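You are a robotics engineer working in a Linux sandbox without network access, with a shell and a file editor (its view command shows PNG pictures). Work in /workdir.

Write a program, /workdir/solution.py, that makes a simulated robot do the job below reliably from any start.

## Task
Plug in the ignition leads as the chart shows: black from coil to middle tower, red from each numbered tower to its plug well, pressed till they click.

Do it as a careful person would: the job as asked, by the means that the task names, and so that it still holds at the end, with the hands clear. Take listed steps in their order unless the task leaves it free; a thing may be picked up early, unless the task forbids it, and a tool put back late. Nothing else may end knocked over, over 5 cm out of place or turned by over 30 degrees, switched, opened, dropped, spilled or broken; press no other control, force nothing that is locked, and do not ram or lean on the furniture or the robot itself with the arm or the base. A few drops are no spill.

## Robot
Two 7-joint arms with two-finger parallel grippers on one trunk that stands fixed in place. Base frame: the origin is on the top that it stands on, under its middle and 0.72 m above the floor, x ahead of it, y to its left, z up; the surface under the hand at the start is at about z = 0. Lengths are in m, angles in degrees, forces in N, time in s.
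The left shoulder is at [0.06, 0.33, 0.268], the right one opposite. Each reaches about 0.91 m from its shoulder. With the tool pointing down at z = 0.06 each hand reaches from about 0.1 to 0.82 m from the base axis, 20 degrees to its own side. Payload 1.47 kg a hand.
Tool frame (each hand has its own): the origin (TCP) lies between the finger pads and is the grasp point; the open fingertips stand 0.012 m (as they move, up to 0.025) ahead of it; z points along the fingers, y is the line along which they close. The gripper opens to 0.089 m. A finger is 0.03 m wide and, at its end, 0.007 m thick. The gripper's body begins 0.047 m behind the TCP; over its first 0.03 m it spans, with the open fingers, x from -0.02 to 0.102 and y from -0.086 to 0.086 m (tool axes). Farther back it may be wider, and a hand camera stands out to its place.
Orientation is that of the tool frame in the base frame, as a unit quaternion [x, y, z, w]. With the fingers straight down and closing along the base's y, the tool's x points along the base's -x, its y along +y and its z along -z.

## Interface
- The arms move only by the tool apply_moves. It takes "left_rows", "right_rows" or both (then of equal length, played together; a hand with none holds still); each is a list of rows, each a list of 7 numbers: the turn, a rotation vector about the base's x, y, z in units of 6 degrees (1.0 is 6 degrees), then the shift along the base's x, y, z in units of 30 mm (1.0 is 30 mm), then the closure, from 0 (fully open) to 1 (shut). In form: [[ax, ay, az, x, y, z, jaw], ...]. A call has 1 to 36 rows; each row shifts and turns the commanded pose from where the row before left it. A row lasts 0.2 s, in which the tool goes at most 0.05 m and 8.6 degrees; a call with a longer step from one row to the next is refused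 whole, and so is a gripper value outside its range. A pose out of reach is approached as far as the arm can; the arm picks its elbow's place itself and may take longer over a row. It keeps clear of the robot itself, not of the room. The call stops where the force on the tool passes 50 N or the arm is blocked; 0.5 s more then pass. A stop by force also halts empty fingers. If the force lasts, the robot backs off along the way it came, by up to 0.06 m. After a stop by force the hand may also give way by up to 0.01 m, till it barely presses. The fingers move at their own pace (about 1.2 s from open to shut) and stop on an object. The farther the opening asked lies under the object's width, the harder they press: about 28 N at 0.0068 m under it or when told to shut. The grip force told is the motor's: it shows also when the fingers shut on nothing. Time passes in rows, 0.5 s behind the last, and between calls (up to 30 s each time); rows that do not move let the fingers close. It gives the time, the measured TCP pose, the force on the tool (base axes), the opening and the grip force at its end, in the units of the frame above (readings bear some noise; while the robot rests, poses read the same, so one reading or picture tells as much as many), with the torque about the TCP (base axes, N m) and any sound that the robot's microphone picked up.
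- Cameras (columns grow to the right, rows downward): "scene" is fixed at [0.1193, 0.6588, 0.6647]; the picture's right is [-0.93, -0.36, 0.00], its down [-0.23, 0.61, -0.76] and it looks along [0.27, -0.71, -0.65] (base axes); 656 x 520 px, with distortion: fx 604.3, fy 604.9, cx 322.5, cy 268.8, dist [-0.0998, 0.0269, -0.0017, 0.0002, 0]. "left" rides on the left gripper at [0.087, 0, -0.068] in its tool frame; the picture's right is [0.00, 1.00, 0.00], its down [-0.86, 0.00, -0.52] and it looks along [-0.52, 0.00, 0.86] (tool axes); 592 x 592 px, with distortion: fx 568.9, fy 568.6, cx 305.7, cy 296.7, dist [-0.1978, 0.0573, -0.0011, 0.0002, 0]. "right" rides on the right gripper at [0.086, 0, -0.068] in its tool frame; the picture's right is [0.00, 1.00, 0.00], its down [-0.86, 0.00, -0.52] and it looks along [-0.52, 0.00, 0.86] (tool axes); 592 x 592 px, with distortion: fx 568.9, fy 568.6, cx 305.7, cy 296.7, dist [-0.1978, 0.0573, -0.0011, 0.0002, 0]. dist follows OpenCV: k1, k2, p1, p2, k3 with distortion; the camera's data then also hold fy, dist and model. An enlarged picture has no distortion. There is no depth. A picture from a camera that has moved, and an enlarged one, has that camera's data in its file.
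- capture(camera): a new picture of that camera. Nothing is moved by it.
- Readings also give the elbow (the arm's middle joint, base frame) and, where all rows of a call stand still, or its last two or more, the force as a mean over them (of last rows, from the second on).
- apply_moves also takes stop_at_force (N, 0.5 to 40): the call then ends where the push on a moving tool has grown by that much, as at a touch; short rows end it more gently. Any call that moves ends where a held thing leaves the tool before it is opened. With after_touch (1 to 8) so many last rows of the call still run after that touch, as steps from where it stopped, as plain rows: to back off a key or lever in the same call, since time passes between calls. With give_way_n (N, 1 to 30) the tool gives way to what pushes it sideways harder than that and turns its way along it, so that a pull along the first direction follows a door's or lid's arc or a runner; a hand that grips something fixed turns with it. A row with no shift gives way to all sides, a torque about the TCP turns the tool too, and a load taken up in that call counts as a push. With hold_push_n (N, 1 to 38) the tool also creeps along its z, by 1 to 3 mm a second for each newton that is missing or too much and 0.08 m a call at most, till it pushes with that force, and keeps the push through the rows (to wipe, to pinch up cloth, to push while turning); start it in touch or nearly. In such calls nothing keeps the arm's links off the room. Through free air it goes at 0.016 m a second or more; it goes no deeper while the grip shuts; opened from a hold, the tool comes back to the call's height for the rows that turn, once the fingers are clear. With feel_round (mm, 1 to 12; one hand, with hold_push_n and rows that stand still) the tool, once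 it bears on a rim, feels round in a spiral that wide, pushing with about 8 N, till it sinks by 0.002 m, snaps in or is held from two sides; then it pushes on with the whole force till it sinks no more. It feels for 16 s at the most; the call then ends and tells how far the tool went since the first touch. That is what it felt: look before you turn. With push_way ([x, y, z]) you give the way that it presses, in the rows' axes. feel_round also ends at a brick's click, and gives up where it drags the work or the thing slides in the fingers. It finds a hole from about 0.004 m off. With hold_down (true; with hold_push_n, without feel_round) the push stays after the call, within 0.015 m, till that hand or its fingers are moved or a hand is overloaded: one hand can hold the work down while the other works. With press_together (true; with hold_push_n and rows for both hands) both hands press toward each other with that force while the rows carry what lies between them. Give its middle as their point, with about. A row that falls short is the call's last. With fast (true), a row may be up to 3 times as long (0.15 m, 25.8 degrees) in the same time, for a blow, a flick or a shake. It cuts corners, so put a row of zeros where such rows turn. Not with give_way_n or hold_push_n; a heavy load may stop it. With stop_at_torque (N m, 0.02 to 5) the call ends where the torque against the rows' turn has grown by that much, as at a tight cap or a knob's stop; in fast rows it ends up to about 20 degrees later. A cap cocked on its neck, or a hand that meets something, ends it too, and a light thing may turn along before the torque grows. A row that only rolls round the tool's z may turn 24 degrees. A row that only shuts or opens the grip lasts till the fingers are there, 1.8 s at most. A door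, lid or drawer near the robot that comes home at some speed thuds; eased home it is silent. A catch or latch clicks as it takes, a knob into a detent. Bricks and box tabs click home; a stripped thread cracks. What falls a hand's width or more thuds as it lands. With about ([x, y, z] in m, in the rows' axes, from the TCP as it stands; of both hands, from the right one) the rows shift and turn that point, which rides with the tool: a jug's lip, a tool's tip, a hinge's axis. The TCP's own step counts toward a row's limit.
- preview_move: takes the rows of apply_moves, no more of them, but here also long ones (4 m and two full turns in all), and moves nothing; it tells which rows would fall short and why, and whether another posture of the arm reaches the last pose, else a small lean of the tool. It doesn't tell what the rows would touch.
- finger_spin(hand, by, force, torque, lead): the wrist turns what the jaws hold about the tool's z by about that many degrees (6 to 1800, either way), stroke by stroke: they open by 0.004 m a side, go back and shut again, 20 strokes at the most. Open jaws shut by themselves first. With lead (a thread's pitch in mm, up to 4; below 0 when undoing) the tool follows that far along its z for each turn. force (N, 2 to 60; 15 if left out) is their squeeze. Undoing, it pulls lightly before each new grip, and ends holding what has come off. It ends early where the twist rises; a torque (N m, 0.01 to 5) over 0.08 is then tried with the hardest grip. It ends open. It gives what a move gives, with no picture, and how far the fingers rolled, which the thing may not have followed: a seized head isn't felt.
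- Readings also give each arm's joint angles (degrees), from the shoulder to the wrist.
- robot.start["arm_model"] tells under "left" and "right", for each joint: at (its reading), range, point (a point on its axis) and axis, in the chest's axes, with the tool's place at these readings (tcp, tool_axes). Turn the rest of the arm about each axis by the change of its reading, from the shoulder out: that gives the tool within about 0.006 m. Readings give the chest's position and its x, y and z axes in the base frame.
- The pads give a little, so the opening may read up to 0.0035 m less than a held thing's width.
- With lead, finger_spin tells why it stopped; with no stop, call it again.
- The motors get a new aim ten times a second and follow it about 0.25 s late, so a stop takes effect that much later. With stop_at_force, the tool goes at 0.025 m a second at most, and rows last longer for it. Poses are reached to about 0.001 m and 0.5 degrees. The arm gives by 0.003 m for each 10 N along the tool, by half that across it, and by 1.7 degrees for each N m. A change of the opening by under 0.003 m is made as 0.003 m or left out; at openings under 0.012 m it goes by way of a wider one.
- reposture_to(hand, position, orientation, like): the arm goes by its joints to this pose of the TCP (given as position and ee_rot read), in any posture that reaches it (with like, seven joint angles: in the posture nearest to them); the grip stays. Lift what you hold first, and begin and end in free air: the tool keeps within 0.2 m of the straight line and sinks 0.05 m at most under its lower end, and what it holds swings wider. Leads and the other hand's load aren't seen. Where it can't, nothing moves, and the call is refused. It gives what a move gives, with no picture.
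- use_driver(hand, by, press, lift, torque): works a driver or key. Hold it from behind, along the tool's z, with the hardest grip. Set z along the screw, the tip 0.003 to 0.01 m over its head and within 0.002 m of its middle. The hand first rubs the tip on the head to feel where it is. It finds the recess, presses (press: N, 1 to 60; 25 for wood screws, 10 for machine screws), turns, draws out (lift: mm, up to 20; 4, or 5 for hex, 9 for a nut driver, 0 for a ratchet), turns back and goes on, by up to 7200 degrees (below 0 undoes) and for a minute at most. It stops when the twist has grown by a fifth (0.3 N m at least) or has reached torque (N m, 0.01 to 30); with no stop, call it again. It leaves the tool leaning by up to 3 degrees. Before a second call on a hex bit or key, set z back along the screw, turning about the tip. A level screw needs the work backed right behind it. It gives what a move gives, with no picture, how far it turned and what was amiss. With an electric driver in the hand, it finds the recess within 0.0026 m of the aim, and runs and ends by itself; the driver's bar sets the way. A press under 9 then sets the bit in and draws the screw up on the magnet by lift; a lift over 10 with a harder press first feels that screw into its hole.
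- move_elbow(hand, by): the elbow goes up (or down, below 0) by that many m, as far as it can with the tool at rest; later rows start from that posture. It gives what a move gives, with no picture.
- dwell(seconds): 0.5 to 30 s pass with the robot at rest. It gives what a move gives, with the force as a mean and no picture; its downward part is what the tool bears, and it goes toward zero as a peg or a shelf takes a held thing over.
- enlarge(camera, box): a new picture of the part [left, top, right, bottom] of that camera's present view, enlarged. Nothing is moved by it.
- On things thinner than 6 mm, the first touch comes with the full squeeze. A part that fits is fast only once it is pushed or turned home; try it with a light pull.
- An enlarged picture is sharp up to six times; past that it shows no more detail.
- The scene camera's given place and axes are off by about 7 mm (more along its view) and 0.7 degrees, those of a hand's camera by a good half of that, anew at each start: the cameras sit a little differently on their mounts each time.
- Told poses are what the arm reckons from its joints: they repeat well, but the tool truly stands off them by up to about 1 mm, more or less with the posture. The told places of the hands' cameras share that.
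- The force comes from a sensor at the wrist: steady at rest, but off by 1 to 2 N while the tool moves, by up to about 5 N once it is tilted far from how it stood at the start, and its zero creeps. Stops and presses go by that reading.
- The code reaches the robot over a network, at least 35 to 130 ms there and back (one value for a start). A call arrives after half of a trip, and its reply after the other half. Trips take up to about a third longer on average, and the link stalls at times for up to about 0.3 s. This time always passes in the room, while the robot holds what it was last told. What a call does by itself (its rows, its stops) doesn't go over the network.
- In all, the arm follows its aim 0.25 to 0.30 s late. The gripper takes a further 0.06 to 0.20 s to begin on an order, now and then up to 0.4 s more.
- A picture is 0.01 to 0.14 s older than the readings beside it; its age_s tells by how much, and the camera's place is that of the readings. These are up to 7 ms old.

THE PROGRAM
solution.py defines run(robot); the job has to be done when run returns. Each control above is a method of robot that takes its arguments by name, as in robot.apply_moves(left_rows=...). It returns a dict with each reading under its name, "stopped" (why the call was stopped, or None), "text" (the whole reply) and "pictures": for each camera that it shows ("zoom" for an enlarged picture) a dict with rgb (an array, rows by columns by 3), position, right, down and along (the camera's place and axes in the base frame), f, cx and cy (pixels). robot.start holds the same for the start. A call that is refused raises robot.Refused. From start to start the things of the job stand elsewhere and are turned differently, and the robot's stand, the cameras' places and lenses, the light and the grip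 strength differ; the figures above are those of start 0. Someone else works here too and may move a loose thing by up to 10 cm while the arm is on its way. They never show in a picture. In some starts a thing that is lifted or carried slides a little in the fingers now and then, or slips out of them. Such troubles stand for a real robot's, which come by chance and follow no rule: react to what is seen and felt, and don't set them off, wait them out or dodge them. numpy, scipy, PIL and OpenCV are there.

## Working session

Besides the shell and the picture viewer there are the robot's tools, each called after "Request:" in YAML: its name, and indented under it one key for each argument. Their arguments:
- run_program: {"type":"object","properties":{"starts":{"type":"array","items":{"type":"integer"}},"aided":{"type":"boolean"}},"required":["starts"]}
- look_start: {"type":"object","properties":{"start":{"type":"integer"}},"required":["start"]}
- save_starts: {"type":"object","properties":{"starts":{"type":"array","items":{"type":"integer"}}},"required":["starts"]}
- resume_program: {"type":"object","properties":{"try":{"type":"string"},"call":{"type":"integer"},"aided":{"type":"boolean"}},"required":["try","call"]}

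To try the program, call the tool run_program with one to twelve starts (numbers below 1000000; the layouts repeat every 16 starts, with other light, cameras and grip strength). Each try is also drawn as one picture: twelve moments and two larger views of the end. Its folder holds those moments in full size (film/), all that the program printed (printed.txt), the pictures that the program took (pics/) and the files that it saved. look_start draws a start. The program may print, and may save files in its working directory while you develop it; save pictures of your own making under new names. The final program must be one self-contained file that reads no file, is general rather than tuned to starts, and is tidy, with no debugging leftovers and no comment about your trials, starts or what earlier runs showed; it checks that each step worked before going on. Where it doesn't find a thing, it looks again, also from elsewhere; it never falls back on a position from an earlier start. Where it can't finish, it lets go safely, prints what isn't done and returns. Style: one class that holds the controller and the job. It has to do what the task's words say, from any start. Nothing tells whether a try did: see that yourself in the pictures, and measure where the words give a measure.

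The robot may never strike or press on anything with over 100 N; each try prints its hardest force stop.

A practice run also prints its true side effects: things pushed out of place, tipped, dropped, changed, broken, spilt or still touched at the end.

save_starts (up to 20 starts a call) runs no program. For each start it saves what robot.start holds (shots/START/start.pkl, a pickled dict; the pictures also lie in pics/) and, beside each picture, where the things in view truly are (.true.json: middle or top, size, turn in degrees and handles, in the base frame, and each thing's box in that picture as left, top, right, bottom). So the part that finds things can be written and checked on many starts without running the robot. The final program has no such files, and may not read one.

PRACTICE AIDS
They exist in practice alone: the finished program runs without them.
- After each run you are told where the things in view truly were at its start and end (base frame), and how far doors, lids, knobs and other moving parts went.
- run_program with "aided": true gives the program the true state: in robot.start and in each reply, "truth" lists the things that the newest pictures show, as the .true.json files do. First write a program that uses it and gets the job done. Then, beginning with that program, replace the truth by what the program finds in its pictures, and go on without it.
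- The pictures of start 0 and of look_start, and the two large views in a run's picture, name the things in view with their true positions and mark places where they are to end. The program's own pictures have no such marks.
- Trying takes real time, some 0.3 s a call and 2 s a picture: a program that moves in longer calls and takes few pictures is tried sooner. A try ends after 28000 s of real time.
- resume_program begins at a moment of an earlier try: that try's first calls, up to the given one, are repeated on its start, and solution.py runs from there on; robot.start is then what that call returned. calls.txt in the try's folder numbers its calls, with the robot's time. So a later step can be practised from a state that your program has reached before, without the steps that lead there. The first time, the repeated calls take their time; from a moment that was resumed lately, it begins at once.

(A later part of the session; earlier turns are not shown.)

Request:
run_program:
  starts: [446,447,448,449,450,451,452,453,454,455,456,457]

```text
start 446: the program ran to its end; ended at 684 s after 360 calls; force stops 0; side effects: none; picture: runs/034_start446/film.png
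truly, at the start (base frame, m): coil lead middle [0.148, -0.108, 0.005]; short lead boot middle [0.151, 0.032, 0.009], turned 27.0 degrees; short lead boot middle [0.146, -0.247, 0.009], turned 177.0 degrees; spark plug lead middle [0.272, 0.066, 0.005]; short lead boot middle [0.297, 0.249, 0.009], turned -7.0 degrees; long lead boot middle [0.245, -0.125, 0.009], turned 174.0 degrees; spark plug lead middle [0.332, -0.135, 0.005]; short lead boot middle [0.348, 0.049, 0.009], turned -4.0 degrees; long lead boot middle [0.315, -0.327, 0.009], turned 177.0 degrees; spark plug lead middle [0.287, -0.059, 0.005]; short lead boot middle [0.319, 0.123, 0.009], turned -9.0 degrees; long lead boot middle [0.252, -0.249, 0.009], turned 172.0 degrees; ignition rig middle [0.435, -0.023, 0.046], turned -100.0 degrees; ignition chart middle [0.613, -0.068, 0.133], turned -97.0 degrees
truly, at the end (base frame, m): coil lead middle [0.465, 0.08, 0.176]; short lead boot middle [0.462, 0.135, 0.104], turned -68.0 degrees; short lead boot middle [0.446, 0.037, 0.102], turned -132.0 degrees; spark plug lead middle [0.434, -0.067, 0.179]; short lead boot middle [0.456, 0.01, 0.098], turned 29.0 degrees; long lead boot middle [0.418, -0.127, 0.063], turned 178.0 degrees; spark plug lead middle [0.422, -0.03, 0.181]; short lead boot middle [0.416, 0.043, 0.098], turned -39.0 degrees; long lead boot middle [0.426, -0.078, 0.063], turned -178.0 degrees; spark plug lead middle [0.441, -0.06, 0.162]; short lead boot middle [0.464, 0.061, 0.098], turned -43.0 degrees; long lead boot middle [0.41, -0.176, 0.063], turned -125.0 degrees; ignition rig middle [0.435, -0.023, 0.046], turned -100.0 degrees
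All leads are plugged in.

start 447: the program ran to its end; ended at 794 s after 406 calls; force stops 0; side effects: none; picture: runs/034_start447/film.png
truly, at the start (base frame, m): coil lead middle [0.165, 0.096, 0.005]; short lead boot middle [0.145, -0.042, 0.009], turned 170.0 degrees; spark plug lead middle [0.209, 0.002, 0.005]; short lead boot middle [0.246, 0.183, 0.009], turned -10.0 degrees; long lead boot middle [0.169, -0.186, 0.009], turned 170.0 degrees; spark plug lead middle [0.289, 0.098, 0.005]; short lead boot middle [0.327, 0.279, 0.009], turned -11.0 degrees; long lead boot middle [0.248, -0.091, 0.009], turned 170.0 degrees; spark plug lead middle [0.309, -0.092, 0.005]; short lead boot middle [0.327, 0.092, 0.009], turned -4.0 degrees; long lead boot middle [0.289, -0.284, 0.009], turned 176.0 degrees; ignition chart middle [0.587, -0.025, 0.133], turned -96.0 degrees; ignition rig middle [0.416, -0.008, 0.046], turned -96.0 degrees
truly, at the end (base frame, m): coil lead middle [0.44, 0.096, 0.176]; short lead boot middle [0.434, 0.152, 0.104], turned -71.0 degrees; short lead boot middle [0.423, 0.053, 0.102], turned -130.0 degrees; spark plug lead middle [0.403, -0.017, 0.18]; short lead boot middle [0.392, 0.057, 0.098], turned -36.0 degrees; long lead boot middle [0.409, -0.063, 0.063], turned 176.0 degrees; spark plug lead middle [0.415, -0.052, 0.179]; short lead boot middle [0.434, 0.026, 0.098], turned 67.0 degrees; long lead boot middle [0.404, -0.113, 0.063], turned 150.0 degrees; spark plug lead middle [0.423, -0.044, 0.162]; short lead boot middle [0.44, 0.077, 0.098], turned -16.0 degrees; long lead boot middle [0.398, -0.162, 0.063], turned -144.0 degrees; ignition rig middle [0.416, -0.008, 0.046], turned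 -96.0 degrees
Setback: the right hand has no hold on its boot.
Setback: the left hand has no hold on its boot.
All leads are plugged in.

start 448: the program ran to its end; ended at 710 s after 369 calls; force stops 0; side effects: none; picture: runs/034_start448/film.png
truly, at the start (base frame, m): coil lead middle [0.167, -0.025, 0.005]; short lead boot middle [0.175, 0.115, 0.009], turned 25.0 degrees; short lead boot middle [0.16, -0.164, 0.009], turned 175.0 degrees; spark plug lead middle [0.226, -0.054, 0.005]; short lead boot middle [0.24, 0.13, 0.009], turned 168.0 degrees; long lead boot middle [0.203, -0.246, 0.009], turned -14.0 degrees; spark plug lead middle [0.262, 0.067, 0.005]; short lead boot middle [0.265, 0.252, 0.009], turned 4.0 degrees; long lead boot middle [0.256, -0.126, 0.009], turned 179.0 degrees; spark plug lead middle [0.302, -0.007, 0.005]; short lead boot middle [0.31, 0.177, 0.009], turned -1.0 degrees; long lead boot middle [0.294, -0.2, 0.009], turned 180.0 degrees; ignition rig middle [0.42, 0.06, 0.046], turned -100.0 degrees; ignition chart middle [0.61, 0.009, 0.133], turned -95.0 degrees
truly, at the end (base frame, m): coil lead middle [0.451, 0.164, 0.176]; short lead boot middle [0.448, 0.219, 0.104], turned -78.0 degrees; short lead boot middle [0.432, 0.121, 0.102], turned -111.0 degrees; spark plug lead middle [0.409, 0.054, 0.18]; short lead boot middle [0.401, 0.126, 0.098], turned 14.0 degrees; long lead boot middle [0.411, 0.006, 0.063], turned 178.0 degrees; spark plug lead middle [0.419, 0.016, 0.179]; short lead boot middle [0.441, 0.093, 0.098], turned 28.0 degrees; long lead boot middle [0.403, -0.043, 0.063], turned 170.0 degrees; spark plug lead middle [0.426, 0.023, 0.161]; short lead boot middle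 [0.449, 0.144, 0.098], turned -15.0 degrees; long lead boot middle [0.394, -0.092, 0.063], turned -153.0 degrees; ignition rig middle [0.42, 0.06, 0.046], turned -100.0 degrees
All leads are plugged in.

start 449: the program ran to its end; ended at 686 s after 358 calls; force stops 0; side effects: none; picture: runs/034_start449/film.png
truly, at the start (base frame, m): coil lead middle [0.193, 0.043, 0.005]; short lead boot middle [0.183, 0.182, 0.009], turned 15.0 degrees; short lead boot middle [0.203, -0.097, 0.009], turned -178.0 degrees; spark plug lead middle [0.27, 0.118, 0.005]; short lead boot middle [0.287, 0.302, 0.009], turned 172.0 degrees; long lead boot middle [0.235, -0.071, 0.009], turned -14.0 degrees; spark plug lead middle [0.265, 0.058, 0.011]; short lead boot middle [0.193, 0.228, 0.009], turned 23.0 degrees; long lead boot middle [0.325, -0.125, 0.009], turned -163.0 degrees; spark plug lead middle [0.339, 0.032, 0.005]; short lead boot middle [0.33, 0.217, 0.009], turned 4.0 degrees; long lead boot middle [0.348, -0.16, 0.009], turned -175.0 degrees; ignition rig middle [0.425, -0.013, 0.046], turned -86.0 degrees; ignition chart middle [0.609, 0.076, 0.133], turned -83.0 degrees
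truly, at the end (base frame, m): coil lead middle [0.434, 0.095, 0.175]; short lead boot middle [0.415, 0.147, 0.104], turned -53.0 degrees; short lead boot middle [0.422, 0.048, 0.102], turned -120.0 degrees; spark plug lead middle [0.432, -0.053, 0.179]; short lead boot middle [0.437, 0.024, 0.098], turned 34.0 degrees; long lead boot middle [0.432, -0.118, 0.063], turned 167.0 degrees; spark plug lead middle [0.439, -0.047, 0.16]; short lead boot middle [0.434, 0.075, 0.098], turned 144.0 degrees; long lead boot middle [0.436, -0.168, 0.063], turned 107.0 degrees; spark plug lead middle [0.412, -0.017, 0.182]; short lead boot middle [0.392, 0.047, 0.098], turned -30.0 degrees; long lead boot middle [0.429, -0.068, 0.063], turned -110.0 degrees; ignition rig middle [0.425, -0.013, 0.046], turned -86.0 degrees
All leads are plugged in.

start 450: the program ran to its end; ended at 719 s after 369 calls; force stops 0; side effects: none; picture: runs/034_start450/film.png
truly, at the start (base frame, m): coil lead middle [0.148, 0.037, 0.005]; short lead boot middle [0.124, -0.1, 0.009], turned 168.0 degrees; spark plug lead middle [0.283, -0.16, 0.005]; short lead boot middle [0.267, 0.024, 0.009], turned 6.0 degrees; long lead boot middle [0.298, -0.353, 0.009], turned -173.0 degrees; spark plug lead middle [0.247, -0.021, 0.005]; long lead boot middle [0.243, -0.214, 0.009], turned -179.0 degrees; spark plug lead middle [0.309, -0.073, 0.005]; short lead boot middle [0.294, 0.111, 0.009], turned 6.0 degrees; long lead boot middle [0.323, -0.265, 0.009], turned -174.0 degrees; ignition chart middle [0.593, -0.015, 0.133], turned -86.0 degrees; ignition rig middle [0.403, -0.043, 0.046], turned -90.0 degrees
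truly, at the end (base frame, m): coil lead middle [0.414, 0.063, 0.176]; short lead boot middle [0.404, 0.117, 0.104], turned -76.0 degrees; short lead boot middle [0.404, 0.018, 0.102], turned -119.0 degrees; spark plug lead middle [0.389, -0.051, 0.181]; short lead boot middle [0.373, 0.019, 0.098], turned -31.0 degrees; long lead boot middle [0.402, -0.099, 0.063], turned -141.0 degrees; spark plug lead middle [0.407, -0.089, 0.179]; short lead boot middle [0.417, -0.008, 0.098], turned 38.0 degrees; long lead boot middle [0.402, -0.149, 0.063], turned 162.0 degrees; spark plug lead middle [0.414, -0.078, 0.162]; short lead boot middle [0.418, 0.044, 0.098], turned -29.0 degrees; long lead boot middle [0.402, -0.198, 0.063], turned -115.0 degrees; ignition rig middle [0.403, -0.043, 0.046], turned -90.0 degrees
All leads are plugged in.

start 451: the program ran to its end; ended at 689 s after 362 calls; force stops 0; side effects: none; picture: runs/034_start451/film.png
truly, at the start (base frame, m): coil lead middle [0.148, 0.074, 0.005]; short lead boot middle [0.134, 0.213, 0.009], turned 21.0 degrees; short lead boot middle [0.162, -0.064, 0.009], turned -176.0 degrees; spark plug lead middle [0.2, 0.028, 0.005]; short lead boot middle [0.217, 0.211, 0.009], turned -4.0 degrees; long lead boot middle [0.182, -0.164, 0.009], turned 177.0 degrees; spark plug lead middle [0.261, 0.126, 0.005]; short lead boot middle [0.274, 0.31, 0.009], turned -3.0 degrees; long lead boot middle [0.246, -0.067, 0.009], turned 178.0 degrees; spark plug lead middle [0.317, 0.006, 0.005]; short lead boot middle [0.327, 0.19, 0.009], turned -2.0 degrees; long lead boot middle [0.306, -0.187, 0.009], turned 179.0 degrees; ignition rig middle [0.415, 0.022, 0.046], turned -92.0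 degrees; ignition chart middle [0.597, 0.042, 0.133], turned -91.0 degrees
truly, at the end (base frame, m): coil lead middle [0.429, 0.128, 0.176]; short lead boot middle [0.42, 0.182, 0.104], turned -77.0 degrees; short lead boot middle [0.418, 0.083, 0.102], turned -126.0 degrees; spark plug lead middle [0.405, 0.014, 0.18]; short lead boot middle [0.387, 0.084, 0.098], turned 0.0 degrees; long lead boot middle [0.413, -0.034, 0.063], turned -170.0 degrees; spark plug lead middle [0.425, -0.014, 0.162]; short lead boot middle [0.432, 0.109, 0.098], turned -32.0 degrees; long lead boot middle [0.41, -0.133, 0.063], turned -118.0 degrees; spark plug lead middle [0.419, -0.022, 0.179]; short lead boot middle [0.43, 0.057, 0.098], turned 50.0 degrees; long lead boot middle [0.412, -0.084, 0.063], turned -172.0 degrees; ignition rig middle [0.415, 0.022, 0.046], turned -92.0 degrees
All leads are plugged in.

start 452: the program ran to its end; ended at 796 s after 410 calls; force stops 0; side effects: none; picture: runs/034_start452/film.png
truly, at the start (base frame, m): coil lead middle [0.11, -0.068, 0.005]; short lead boot middle [0.091, 0.07, 0.009], turned 36.0 degrees; short lead boot middle [0.128, -0.206, 0.009], turned -174.0 degrees; spark plug lead middle [0.193, -0.061, 0.005]; short lead boot middle [0.217, 0.122, 0.009], turned -6.0 degrees; long lead boot middle [0.168, -0.252, 0.009], turned 174.0 degrees; spark plug lead middle [0.235, -0.146, 0.005]; short lead boot middle [0.257, 0.037, 0.009], turned -6.0 degrees; long lead boot middle [0.211, -0.337, 0.009], turned 175.0 degrees; spark plug lead middle [0.299, -0.027, 0.005]; short lead boot middle [0.338, 0.154, 0.009], turned -11.0 degrees; long lead boot middle [0.257, -0.215, 0.009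], turned 170.0 degrees; ignition chart middle [0.573, -0.152, 0.133], turned -98.0 degrees; ignition rig middle [0.381, -0.147, 0.046], turned -95.0 degrees; fuse box lid middle [0.205, -0.643, 0.03], turned -98.0 degrees
truly, at the end (base frame, m): coil lead middle [0.401, -0.04, 0.176]; short lead boot middle [0.394, 0.013, 0.104], turned -69.0 degrees; short lead boot middle [0.387, -0.086, 0.102], turned -107.0 degrees; spark plug lead middle [0.368, -0.153, 0.181]; short lead boot middle [0.356, -0.083, 0.098], turned -35.0 degrees; long lead boot middle [0.376, -0.202, 0.063], turned -162.0 degrees; spark plug lead middle [0.389, -0.182, 0.162]; short lead boot middle [0.402, -0.061, 0.098], turned -33.0 degrees; long lead boot middle [0.368, -0.301, 0.063], turned -127.0 degrees; spark plug lead middle [0.382, -0.192, 0.179]; short lead boot middle [0.398, -0.112, 0.098], turned 64.0 degrees; long lead boot middle [0.372, -0.252, 0.063], turned 160.0 degrees; ignition rig middle [0.381, -0.147, 0.046], turned -95.0 degrees; ignition chart middle [0.573, -0.152, 0.133], turned -98.0 degrees
Setback: the right hand has no hold on its boot.
All leads are plugged in.

start 453: the program ran to its end; ended at 703 s after 353 calls; force stops 0; side effects: none; picture: runs/034_start453/film.png
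truly, at the start (base frame, m): coil lead middle [0.199, 0.078, 0.005]; short lead boot middle [0.198, 0.218, 0.009], turned 9.0 degrees; short lead boot middle [0.201, -0.061, 0.009], turned 178.0 degrees; spark plug lead middle [0.223, -0.014, 0.005]; short lead boot middle [0.27, 0.165, 0.009], turned 5.0 degrees; long lead boot middle [0.17, -0.199, 0.009], turned 168.0 degrees; spark plug lead middle [0.272, 0.067, 0.005]; short lead boot middle [0.301, 0.249, 0.009], turned 172.0 degrees; long lead boot middle [0.218, -0.118, 0.009], turned -22.0 degrees; spark plug lead middle [0.316, -0.038, 0.005]; short lead boot middle [0.378, 0.136, 0.009], turned -9.0 degrees; long lead boot middle [0.243, -0.216, 0.009], turned -31.0 degrees; ignition rig middle [0.452, -0.039, 0.046], turned -95.0 degrees; ignition chart middle [0.629, 0.017, 0.133], turned -94.0 degrees
truly, at the end (base frame, m): coil lead middle [0.473, 0.067, 0.176]; short lead boot middle [0.465, 0.121, 0.104], turned -64.0 degrees; short lead boot middle [0.458, 0.022, 0.102], turned -127.0 degrees; spark plug lead middle [0.453, -0.083, 0.179]; short lead boot middle [0.469, -0.004, 0.098], turned 32.0 degrees; long lead boot middle [0.443, -0.144, 0.063], turned 160.0 degrees; spark plug lead middle [0.461, -0.075, 0.162]; short lead boot middle [0.473, 0.047, 0.098], turned -37.0 degrees; long lead boot middle [0.439, -0.193, 0.063], turned -146.0 degrees; spark plug lead middle [0.439, -0.045, 0.181]; short lead boot middle [0.427, 0.026, 0.098], turned -4.0 degrees; long lead boot middle [0.447, -0.094, 0.063], turned -170.0 degrees; ignition rig middle [0.452, -0.039, 0.046], turned -95.0 degrees
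All leads are plugged in.

start 454: the program ran to its end; ended at 759 s after 395 calls; force stops 0; side effects: none; picture: runs/034_start454/film.png
truly, at the start (base frame, m): coil lead middle [0.279, 0.097, 0.032]; short lead boot middle [0.153, 0.149, 0.009], turned 45.0 degrees; short lead boot middle [0.397, 0.046, 0.083], turned -177.0 degrees; spark plug lead middle [0.176, -0.047, 0.01]; short lead boot middle [0.126, 0.13, 0.008], turned -167.0 degrees; long lead boot middle [0.259, -0.22, 0.009], turned 28.0 degrees; spark plug lead middle [0.274, -0.029, 0.005]; short lead boot middle [0.243, 0.153, 0.009], turned 11.0 degrees; long lead boot middle [0.306, -0.219, 0.009], turned -168.0 degrees; spark plug lead middle [0.323, -0.02, 0.005]; short lead boot middle [0.29, 0.161, 0.009], turned 11.0 degrees; long lead boot middle [0.356, -0.211, 0.009], turned -168.0 degrees; ignition chart middle [0.598, 0.057, 0.133], turned -81.0 degrees; ignition rig middle [0.414, 0.023, 0.046], turned -85.0 degrees
truly, at the end (base frame, m): coil lead middle [0.419, 0.131, 0.176]; short lead boot middle [0.401, 0.183, 0.104], turned -41.0 degrees; short lead boot middle [0.41, 0.085, 0.102], turned -121.0 degrees; spark plug lead middle [0.397, 0.021, 0.182]; short lead boot middle [0.378, 0.083, 0.098], turned -101.0 degrees; long lead boot middle [0.418, -0.032, 0.063], turned -85.0 degrees; spark plug lead middle [0.428, -0.011, 0.162]; short lead boot middle [0.421, 0.112, 0.098], turned 8.0 degrees; long lead boot middle [0.427, -0.131, 0.063], turned -112.0 degrees; spark plug lead middle [0.422, -0.02, 0.179]; short lead boot middle [0.425, 0.06, 0.098], turned 43.0 degrees; long lead boot middle [0.422, -0.082, 0.063], turned 172.0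 degrees; ignition rig middle [0.414, 0.023, 0.046], turned -85.0 degrees
Setback: the left hand has no hold on its boot.
All leads are plugged in.

start 455: the program ran to its end; ended at 650 s after 355 calls; force stops 0; side effects: none; picture: runs/034_start455/film.png
truly, at the start (base frame, m): coil lead middle [0.165, -0.17, 0.005]; short lead boot middle [0.136, -0.034, 0.009], turned 40.0 degrees; short lead boot middle [0.194, -0.306, 0.009], turned -170.0 degrees; spark plug lead middle [0.223, -0.048, 0.005]; short lead boot middle [0.186, 0.133, 0.009], turned 13.0 degrees; long lead boot middle [0.262, -0.237, 0.009], turned -166.0 degrees; spark plug lead middle [0.273, -0.082, 0.005]; short lead boot middle [0.236, 0.099, 0.009], turned 13.0 degrees; long lead boot middle [0.311, -0.271, 0.009], turned -166.0 degrees; spark plug lead middle [0.333, -0.133, 0.005]; short lead boot middle [0.291, 0.046, 0.009], turned 9.0 degrees; long lead boot middle [0.403, -0.312, 0.009], turned -153.0 degrees; ignition rig middle [0.401, -0.01, 0.046], turned -83.0 degrees; ignition chart middle [0.594, -0.01, 0.133], turned -79.0 degrees; fuse box lid middle [0.419, -0.614, 0.03], turned -78.0 degrees
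truly, at the end (base frame, m): coil lead middle [0.4, 0.098, 0.176]; short lead boot middle [0.381, 0.15, 0.104], turned -42.0 degrees; short lead boot middle [0.394, 0.052, 0.102], turned -117.0 degrees; spark plug lead middle [0.412, -0.052, 0.179]; short lead boot middle [0.411, 0.028, 0.098], turned 72.0 degrees; long lead boot middle [0.414, -0.114, 0.063], turned -162.0 degrees; spark plug lead middle [0.391, -0.02, 0.18]; short lead boot middle [0.363, 0.048, 0.098], turned -14.0 degrees; long lead boot middle [0.408, -0.064, 0.063], turned -162.0 degrees; spark plug lead middle [0.417, -0.043, 0.162]; short lead boot middle [0.404, 0.079, 0.098], turned -18.0 degrees; long lead boot middle [0.42, -0.163, 0.063], turned -126.0 degrees; ignition rig middle [0.401, -0.01, 0.046], turned -83.0 degrees
All leads are plugged in.

start 456: the program ran to its end; ended at 717 s after 364 calls; force stops 0; side effects: none; picture: runs/034_start456/film.png
truly, at the start (base frame, m): coil lead middle [0.171, 0.1, 0.005]; short lead boot middle [0.195, 0.237, 0.009], turned -1.0 degrees; short lead boot middle [0.147, -0.038, 0.009], turned 168.0 degrees; spark plug lead middle [0.226, -0.108, 0.005]; short lead boot middle [0.187, 0.073, 0.009], turned -177.0 degrees; long lead boot middle [0.256, -0.298, 0.009], turned 6.0 degrees; spark plug lead middle [0.222, -0.043, 0.008]; short lead boot middle [0.254, 0.139, 0.008], turned -10.0 degrees; long lead boot middle [0.173, -0.23, 0.009], turned 166.0 degrees; spark plug lead middle [0.293, 0.073, 0.005]; short lead boot middle [0.312, 0.256, 0.009], turned -4.0 degrees; long lead boot middle [0.272, -0.119, 0.009], turned 176.0 degrees; ignition chart middle [0.575, -0.071, 0.133], turned -94.0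 degrees; ignition rig middle [0.395, 0.01, 0.046], turned -97.0 degrees
truly, at the end (base frame, m): coil lead middle [0.422, 0.115, 0.176]; short lead boot middle [0.416, 0.17, 0.104], turned -66.0 degrees; short lead boot middle [0.404, 0.071, 0.102], turned -132.0 degrees; spark plug lead middle [0.385, 0.005, 0.18]; short lead boot middle [0.373, 0.076, 0.098], turned 17.0 degrees; long lead boot middle [0.388, -0.044, 0.063], turned -179.0 degrees; spark plug lead middle [0.391, -0.027, 0.179]; short lead boot middle [0.414, 0.044, 0.098], turned 134.0 degrees; long lead boot middle [0.382, -0.094, 0.063], turned 50.0 degrees; spark plug lead middle [0.401, -0.025, 0.162]; short lead boot middle [0.421, 0.096, 0.098], turned -18.0 degrees; long lead boot middle [0.376, -0.143, 0.063], turned -123.0 degrees; ignition rig middle [0.395, 0.01, 0.046], turned -97.0 degrees
All leads are plugged in.

start 457: the program ran to its end; ended at 764 s after 399 calls; force stops 0; side effects: none; picture: runs/034_start457/film.png
truly, at the start (base frame, m): coil lead middle [0.181, -0.042, 0.005]; short lead boot middle [0.159, 0.096, 0.009], turned 19.0 degrees; short lead boot middle [0.204, -0.18, 0.009], turned -173.0 degrees; spark plug lead middle [0.378, -0.129, 0.005]; short lead boot middle [0.328, 0.049, 0.008], turned 18.0 degrees; long lead boot middle [0.418, -0.318, 0.008], turned -169.0 degrees; spark plug lead middle [0.269, 0.046, 0.005]; short lead boot middle [0.258, 0.23, 0.009], turned 5.0 degrees; long lead boot middle [0.28, -0.147, 0.009], turned -174.0 degrees; spark plug lead middle [0.344, 0.106, 0.011]; short lead boot middle [0.39, 0.283, 0.009], turned -13.0 degrees; long lead boot middle [0.253, -0.06, 0.01], turned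 164.0 degrees; ignition rig middle [0.45, -0.04, 0.049], turned -81.0 degrees; ignition chart middle [0.607, 0.031, 0.133], turned -81.0 degrees; fuse box lid middle [0.399, -0.559, 0.03], turned -81.0 degrees
truly, at the end (base frame, m): coil lead middle [0.458, 0.071, 0.175]; short lead boot middle [0.437, 0.123, 0.104], turned -49.0 degrees; short lead boot middle [0.45, 0.024, 0.102], turned -119.0 degrees; spark plug lead middle [0.444, -0.046, 0.181]; short lead boot middle [0.419, 0.021, 0.098], turned -20.0 degrees; long lead boot middle [0.463, -0.092, 0.063], turned -149.0 degrees; spark plug lead middle [0.466, -0.082, 0.179]; short lead boot middle [0.466, 0.0, 0.098], turned 43.0 degrees; long lead boot middle [0.469, -0.141, 0.063], turned -163.0 degrees; spark plug lead middle [0.472, -0.071, 0.162]; short lead boot middle [0.46, 0.052, 0.098], turned 29.0 degrees; long lead boot middle [0.475, -0.19, 0.063], turned 172.0 degrees; ignition rig middle [0.457, -0.037, 0.046], turned -83.0 degrees
All leads are plugged in.
```

```bash
cd /workdir; for s in 447 452 454; do echo == $s; python3 - <<E
import glob,re
c=[l.split() for l in open('runs/034_start$s/calls.txt')]
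m={'reposture_to':'r','apply_moves':'a','capture':'C','enlarge':'E','dwell':'D'}
print(''.join(m.get(x[3],'?')+('[%s]'%x[0] if x[3]=='dwell' else '') for x in c if len(x)>3))
print([f.split('/')[-1][:5] for f in sorted(glob.glob('runs/034_start$s/pics/*.png'))])
E
done | tr -d "',"; md5sum solution.py runs/034_start447/solution.py
```

```text
== 447
rrCrrCrrrrCrCrCrrCrCrCrCrCrarrCaCaaarrrD[40]rCarCaCaarrrrrraEEaaaaaaaaaaaaaarrrrrrrarrEEaaaaaaaaaaaarrrrraCrraCrarrCaCaaarrrD[121]rCarCaCaarrrraaarrD[140]rCarrCaCaarrrrrrrraEEaaaaaaaaaaaaaaarrrrarrEEaaaaaaaaaaaaaaarrrrrrrraCraCrarrCaCaaarrrD[227]rCarCaCaarrrraEEaaaaaaaaaaaaarrrrrrrarEEaaaaaaaaaaaarrrrrraCraCrarrCaCaaaraaarraCrrrrCrrarrCaCaaarrrD[328]rCarrCaCaarrrrrrrrrraEEaaaaaaaaaaaaaaaarrrrrrrarEEaaaaaaaaaaaarrrraCraCEEEEEEE
[000_l 000_r 000_s 004_l 008_r 014_l 017_l 019_l 023_r 025_r 028_r 031_l 033_r 040_r 042_r 054_l 058_l 060_l 074_z 075_z 105_z 106_z 127_l 132_r 138_r 140_r 151_l 154_l 156_l 173_r 178_r 180_r 193_z 194_z 219_z 220_z 247_l 250_r 256_r 258_r 268_l 271_l 273_l 282_z 283_z 307_z 308_z 329_l 333_r 338_l 340_l 352_l 357_r 364_l 366_l 375_r 380_r 382_r 397_z 398_z 425_z 426_z 445_l 448_r 449_z 450_z 451_z 452_z 453_z 454_z 455_z]
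== 452
rrCrrCrrrrCrrCrCrrCrCrCrCrCrarCaCaaarrrD[40]rCarCaCaarrrrrrrraEEaaaaaaaaaaaarrarrrEEaaaaaaaaaaaarrrrraCraCrarrCaCaaarrrD[116]rCarrCaCaarrrrrrrrrrrrrrrraEEaaaaaaaaaaaaaaarrrrrarrEEaaaaaaaaaaaaaarrrrrraCrrraCrarrCaCaaarrrD[211]rCarrCaCaarrrrrrrrrrrrrraEEaaaaaaaaaaaaarrrrrrrarEEaaaaaaaaaaaaaarrrrrraCraCrarrCaCaaarrrD[301]rCarrrCaCaarrrraaarrrrrD[325]rCarrrrrCaCaarrrrrrrrrrrraEEaaaaaaaaaaaaarrrrrrrarrrEEaaaaaaaaaaaaarrrrrraCrrraCEEEEE
[000_l 000_r 000_s 003_l 007_r 013_l 017_l 019_l 023_r 025_r 028_r 031_l 033_r 039_r 041_r 053_l 057_l 059_l 075_z 076_z 098_z 099_z 122_l 125_r 131_l 133_l 144_r 149_r 151_r 173_z 174_z 201_z 202_z 226_l 231_r 237_r 239_r 249_l 253_l 255_l 275_z 276_z 300_z 301_z 325_l 328_r 333_l 335_l 345_r 350_r 353_r 371_r 378_r 381_r 397_z 398_z 425_z 426_z 447_l 453_r 454_z 455_z 456_z 457_z 458_z]
== 454
rrCrrCrrrCrCrCrrrCrCrCrCrCrarrrrCaCaaaaaarrraCrrrrCrrarrrrrCaCaaarrD[68]rCarCaCaarrrrrrrrrraEEaaaaaaaaaaaaarrrrarrEEaaaaaaaaaaarrrrrrrraCrraCrarrCaCaaarrrD[151]rCarCaCaarrrrrrrraEEaaaaaaaaaaaaaaarrrrarEEaaaaaaaaaaaaarrrrrrraCrraCrarrCaCaaarrrD[234]rCarrCaCaarrrraEEaaaaaaaaaaaaaaarrrrarrrrrrrrarEEaaaaaaaaaaaarrrrraCraCrarCaCaaarrrD[318]rCarrCaCaarrrrrrrraEEaaaaaaaaaaaaaaaarrrrrrarEEaaaaaaaaaaaarrrrraCraCEEEEEEE
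[000_l 000_r 000_s 003_l 007_r 013_l 015_l 017_l 022_r 025_r 027_r 030_l 032_r 042_l 044_l 058_l 065_r 077_l 079_l 090_r 094_r 096_r 112_z 113_z 137_z 138_z 162_l 166_r 172_r 174_r 184_l 188_l 190_l 203_z 204_z 228_z 229_z 253_l 257_r 262_l 265_l 275_r 279_r 281_r 290_z 291_z 325_z 326_z 346_l 349_r 353_r 355_r 365_l 369_l 371_l 384_z 385_z 411_z 412_z 432_l 435_r 436_z 437_z 438_z 439_z 440_z 441_z 442_z]
fc6f6652a44fa8761fe7637b84fa991d  solution.py
fc6f6652a44fa8761fe7637b84fa991d  runs/034_start447/solution.py
```

View /workdir/runs/034_start447/film.png

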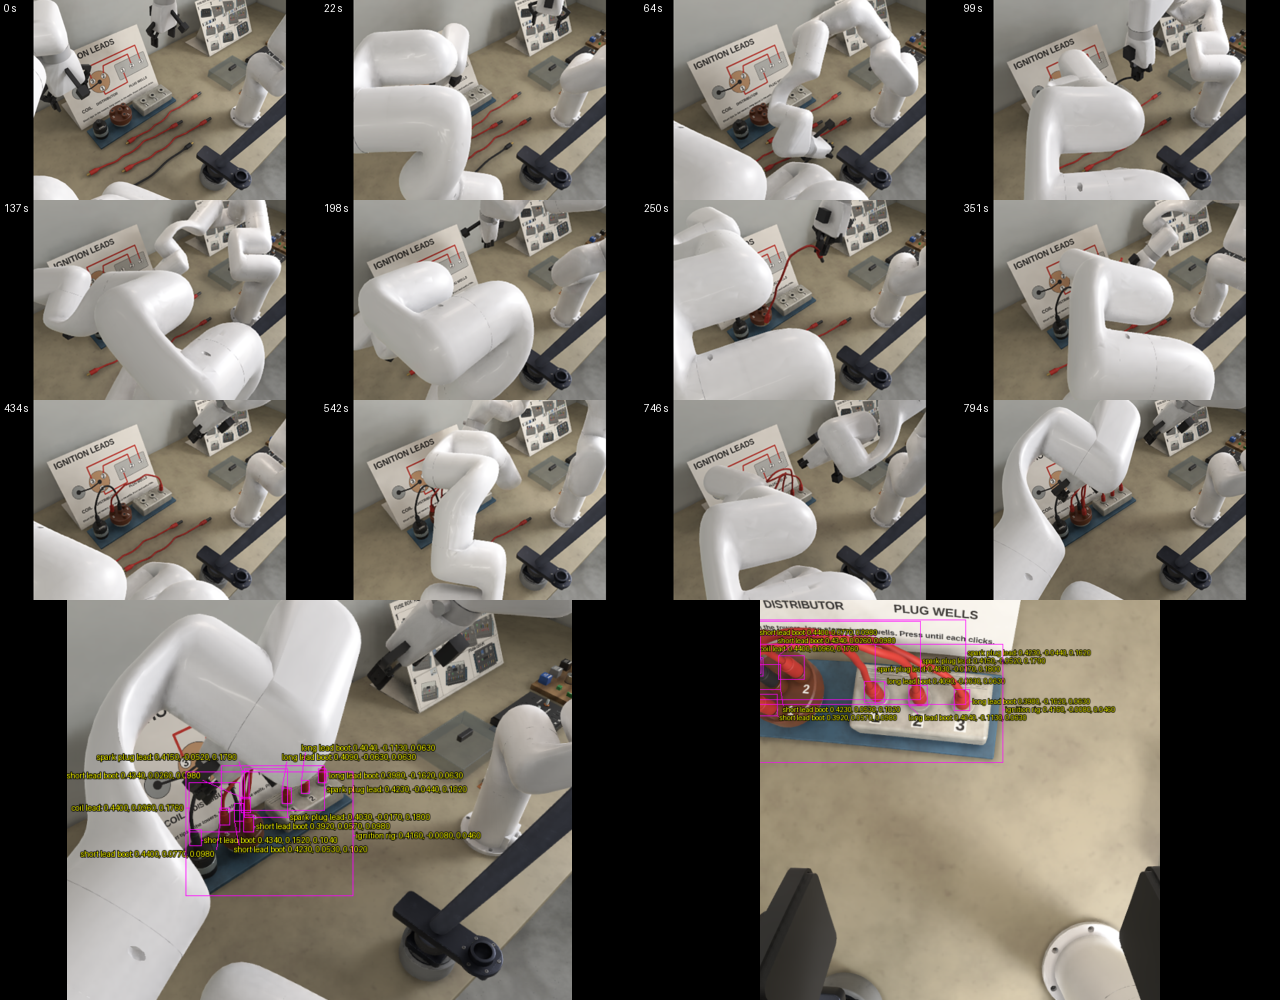

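Request:
run_program:
  starts: [458,459,460,461]

```text
start 458: the program ran to its end; ended at 648 s after 366 calls; force stops 0; side effects: none; picture: runs/035_start458/film.png
truly, at the start (base frame, m): coil lead middle [0.149, -0.04, 0.005]; short lead boot middle [0.109, 0.094, 0.009], turned 45.0 degrees; short lead boot middle [0.188, -0.173, 0.009], turned -166.0 degrees; spark plug lead middle [0.21, 0.021, 0.005]; short lead boot middle [0.157, 0.197, 0.009], turned 18.0 degrees; long lead boot middle [0.265, -0.165, 0.009], turned -162.0 degrees; spark plug lead middle [0.28, -0.06, 0.005]; short lead boot middle [0.258, 0.123, 0.009], turned 8.0 degrees; long lead boot middle [0.302, -0.252, 0.009], turned -171.0 degrees; spark plug lead middle [0.326, -0.076, 0.005]; short lead boot middle [0.307, 0.107, 0.009], turned 7.0 degrees; long lead boot middle [0.346, -0.268, 0.009], turned -172.0 degrees; ignition rig middle [0.423, 0.022, 0.046], turned -75.0 degrees; ignition chart middle [0.615, 0.021, 0.133], turned -80.0 degrees; fuse box lid middle [0.418, -0.573, 0.03], turned -80.0 degrees
truly, at the end (base frame, m): coil lead middle [0.406, 0.128, 0.176]; short lead boot middle [0.381, 0.177, 0.104], turned -54.0 degrees; short lead boot middle [0.407, 0.082, 0.102], turned -108.0 degrees; spark plug lead middle [0.413, 0.011, 0.181]; short lead boot middle [0.377, 0.074, 0.098], turned -8.0 degrees; long lead boot middle [0.437, -0.031, 0.063], turned -156.0 degrees; spark plug lead middle [0.443, -0.009, 0.162]; short lead boot middle [0.413, 0.111, 0.098], turned -5.0 degrees; long lead boot middle [0.463, -0.127, 0.063], turned -125.0 degrees; spark plug lead middle [0.439, -0.019, 0.179]; short lead boot middle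 [0.427, 0.061, 0.098], turned 62.0 degrees; long lead boot middle [0.45, -0.079, 0.063], turned -154.0 degrees; ignition rig middle [0.423, 0.022, 0.046], turned -75.0 degrees
All leads are plugged in.

start 459: the program ran to its end; ended at 664 s after 371 calls; force stops 0; side effects: none; picture: runs/035_start459/film.png
truly, at the start (base frame, m): coil lead middle [0.157, -0.053, 0.005]; short lead boot middle [0.173, 0.085, 0.009], turned 22.0 degrees; short lead boot middle [0.14, -0.192, 0.009], turned 171.0 degrees; spark plug lead middle [0.239, 0.155, 0.005]; long lead boot middle [0.273, -0.035, 0.008], turned -169.0 degrees; spark plug lead middle [0.258, 0.075, 0.013]; short lead boot middle [0.296, 0.255, 0.009], turned 167.0 degrees; long lead boot middle [0.237, -0.116, 0.008], turned -6.0 degrees; spark plug lead middle [0.285, -0.028, 0.005]; short lead boot middle [0.269, 0.156, 0.009], turned 6.0 degrees; long lead boot middle [0.301, -0.22, 0.009], turned -175.0 degrees; ignition rig middle [0.402, 0.027, 0.046], turned -80.0 degrees; ignition chart middle [0.587, 0.077, 0.133], turned -85.0 degrees
truly, at the end (base frame, m): coil lead middle [0.395, 0.136, 0.176]; short lead boot middle [0.375, 0.185, 0.104], turned -69.0 degrees; short lead boot middle [0.392, 0.088, 0.102], turned -98.0 degrees; spark plug lead middle [0.394, 0.017, 0.18]; short lead boot middle [0.362, 0.083, 0.098], turned 21.0 degrees; long lead boot middle [0.412, -0.027, 0.063], turned -161.0 degrees; spark plug lead middle [0.416, -0.015, 0.179]; short lead boot middle [0.411, 0.065, 0.098], turned 35.0 degrees; long lead boot middle [0.421, -0.077, 0.063], turned -139.0 degrees; spark plug lead middle [0.419, -0.005, 0.162]; short lead boot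 middle [0.401, 0.116, 0.098], turned 13.0 degrees; long lead boot middle [0.429, -0.125, 0.063], turned -107.0 degrees; ignition rig middle [0.402, 0.027, 0.046], turned -80.0 degrees
All leads are plugged in.

start 460: the program ran to its end; ended at 725 s after 406 calls; force stops 0; side effects: none; picture: runs/035_start460/film.png
truly, at the start (base frame, m): coil lead middle [0.169, 0.176, 0.005]; short lead boot middle [0.155, 0.315, 0.009], turned 34.0 degrees; short lead boot middle [0.183, 0.037, 0.009], turned -176.0 degrees; spark plug lead middle [0.236, 0.148, 0.005]; short lead boot middle [0.221, 0.332, 0.009], turned 6.0 degrees; long lead boot middle [0.251, -0.044, 0.009], turned -173.0 degrees; spark plug lead middle [0.288, 0.045, 0.005]; short lead boot middle [0.277, 0.229, 0.009], turned 5.0 degrees; long lead boot middle [0.299, -0.148, 0.009], turned -175.0 degrees; spark plug lead middle [0.316, 0.177, 0.005]; short lead boot middle [0.306, 0.361, 0.009], turned 4.0 degrees; long lead boot middle [0.326, -0.016, 0.009], turned -175.0 degrees; ignition rig middle [0.424, 0.085, 0.046], turned -84.0 degrees; ignition chart middle [0.603, 0.169, 0.133], turned -82.0 degrees
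truly, at the end (base frame, m): coil lead middle [0.426, 0.193, 0.176]; short lead boot middle [0.407, 0.245, 0.104], turned -49.0 degrees; short lead boot middle [0.419, 0.146, 0.102], turned -116.0 degrees; spark plug lead middle [0.416, 0.076, 0.18]; short lead boot middle [0.388, 0.143, 0.098], turned 8.0 degrees; long lead boot middle [0.43, 0.03, 0.063], turned -164.0 degrees; spark plug lead middle [0.44, 0.052, 0.162]; short lead boot middle [0.429, 0.174, 0.098], turned -22.0 degrees; long lead boot middle [0.441, -0.069, 0.063], turned -115.0 degrees; spark plug lead middle [0.436, 0.043, 0.179]; short lead boot middle [0.435, 0.122, 0.098], turned 43.0 degrees; long lead boot middle [0.436, -0.019, 0.063], turned -166.0 degrees; ignition rig middle [0.424, 0.085, 0.046], turned -84.0 degrees
Setback: the right hand has no hold on its boot.
All leads are plugged in.

start 461: the program ran to its end; ended at 718 s after 386 calls; force stops 0; side effects: none; picture: runs/035_start461/film.png
truly, at the start (base frame, m): coil lead middle [0.175, 0.016, 0.005]; short lead boot middle [0.153, 0.154, 0.009], turned 38.0 degrees; short lead boot middle [0.198, -0.121, 0.009], turned -173.0 degrees; spark plug lead middle [0.236, 0.089, 0.005]; short lead boot middle [0.211, 0.272, 0.009], turned 9.0 degrees; long lead boot middle [0.262, -0.102, 0.009], turned -170.0 degrees; spark plug lead middle [0.273, 0.104, 0.005]; short lead boot middle [0.243, 0.286, 0.009], turned 11.0 degrees; long lead boot middle [0.304, -0.086, 0.009], turned -169.0 degrees; spark plug lead middle [0.323, 0.067, 0.005]; short lead boot middle [0.287, 0.248, 0.009], turned 13.0 degrees; long lead boot middle [0.361, -0.122, 0.009], turned -167.0 degrees; ignition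 chart middle [0.6, 0.142, 0.133], turned -83.0 degrees; ignition rig middle [0.41, 0.143, 0.046], turned -78.0 degrees
truly, at the end (base frame, m): coil lead middle [0.4, 0.249, 0.176]; short lead boot middle [0.378, 0.301, 0.104], turned -61.0 degrees; short lead boot middle [0.399, 0.203, 0.102], turned -111.0 degrees; spark plug lead middle [0.429, 0.111, 0.162]; short lead boot middle [0.407, 0.232, 0.098], turned -19.0 degrees; long lead boot middle [0.441, -0.008, 0.063], turned -126.0 degrees; spark plug lead middle [0.425, 0.101, 0.179]; short lead boot middle [0.417, 0.181, 0.098], turned 47.0 degrees; long lead boot middle [0.431, 0.04, 0.063], turned -155.0 degrees; spark plug lead middle [0.402, 0.132, 0.18]; short lead boot middle [0.369, 0.198, 0.098], turned -1.0 degrees; long lead boot middle [0.421, 0.089, 0.063], turned -157.0 degrees; ignition rig middle [0.41, 0.143, 0.046], turned -78.0 degrees
All leads are plugged in.
```

```bash
cd /workdir; md5sum solution.py runs/035_start46*/solution.py; awk '{printf "%s", substr($4,1,1)}' runs/035_start460/calls.txt; echo; python3 - <<'E'
import cv2,numpy as np
ims=[cv2.imread(f'runs/035_start{n}/film.png')[600:] for n in (458,459,460,461)]
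cv2.imwrite('v/a.png',cv2.resize(np.vstack([np.hstack(ims[:2]),np.hstack(ims[2:])]),None,fx=.6,fy=.6,interpolation=cv2.INTER_AREA))
E
```

```text
fc6f6652a44fa8761fe7637b84fa991d  solution.py
fc6f6652a44fa8761fe7637b84fa991d  runs/035_start460/solution.py
fc6f6652a44fa8761fe7637b84fa991d  runs/035_start461/solution.py
rrcrrcrrrcrcrcrrrcrcrcrcrcrarrcacaaarrrdrcarrcacaarrrrrrrrrrrrrrrraeeaaaaaaaaaaaarrrarreeaaaaaaaaaaaarrrrrracracrarrcacaaarrrdrcarrcacaarrrrrrrraeeaaaaaaaaaaaaaaarrrrareeaaaaaaaaaaaaarrrrrracracrarrcacaaaaaarrrrrcrrrrracrrarcacaaarrrdrcarrcacaarrrrrrrrrrrraeeaaaaaaaaaaaaaarrrrrrarreeaaaaaaaaaaaarrrrrrracracrarrcacaaarrdrcarrcacaarrrrrrrarrrrrraeeaaaaaaaaaaaaaaarrrrrrrarreeaaaaaaaaaaaarrrrracrraceeeeeee
```

View /workdir/v/a.png

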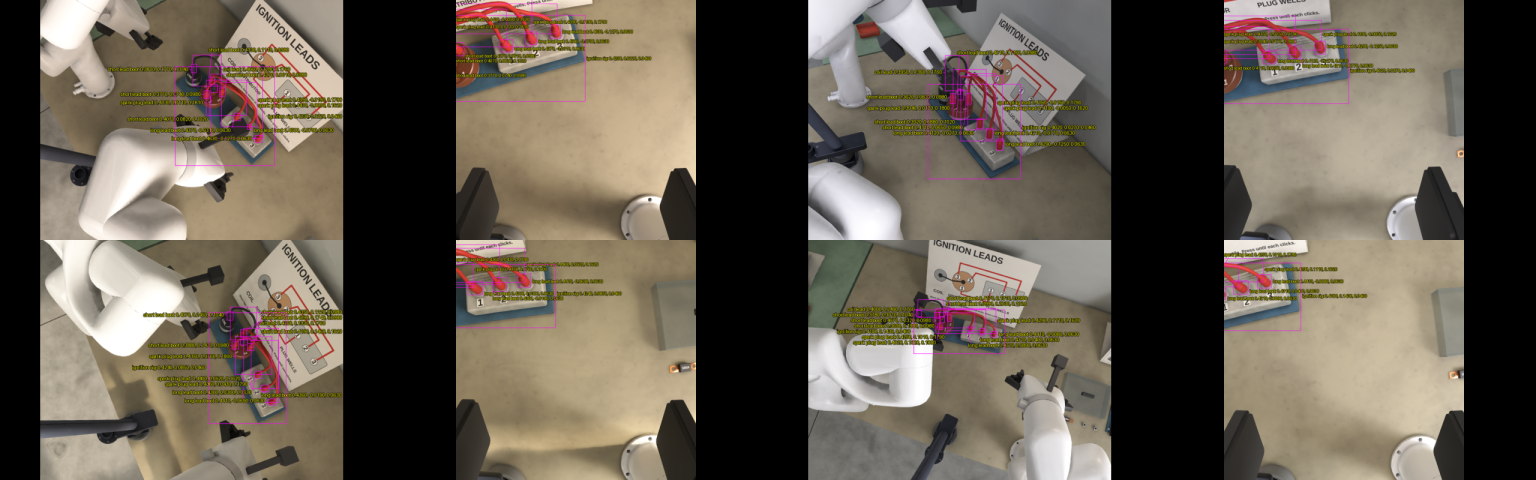

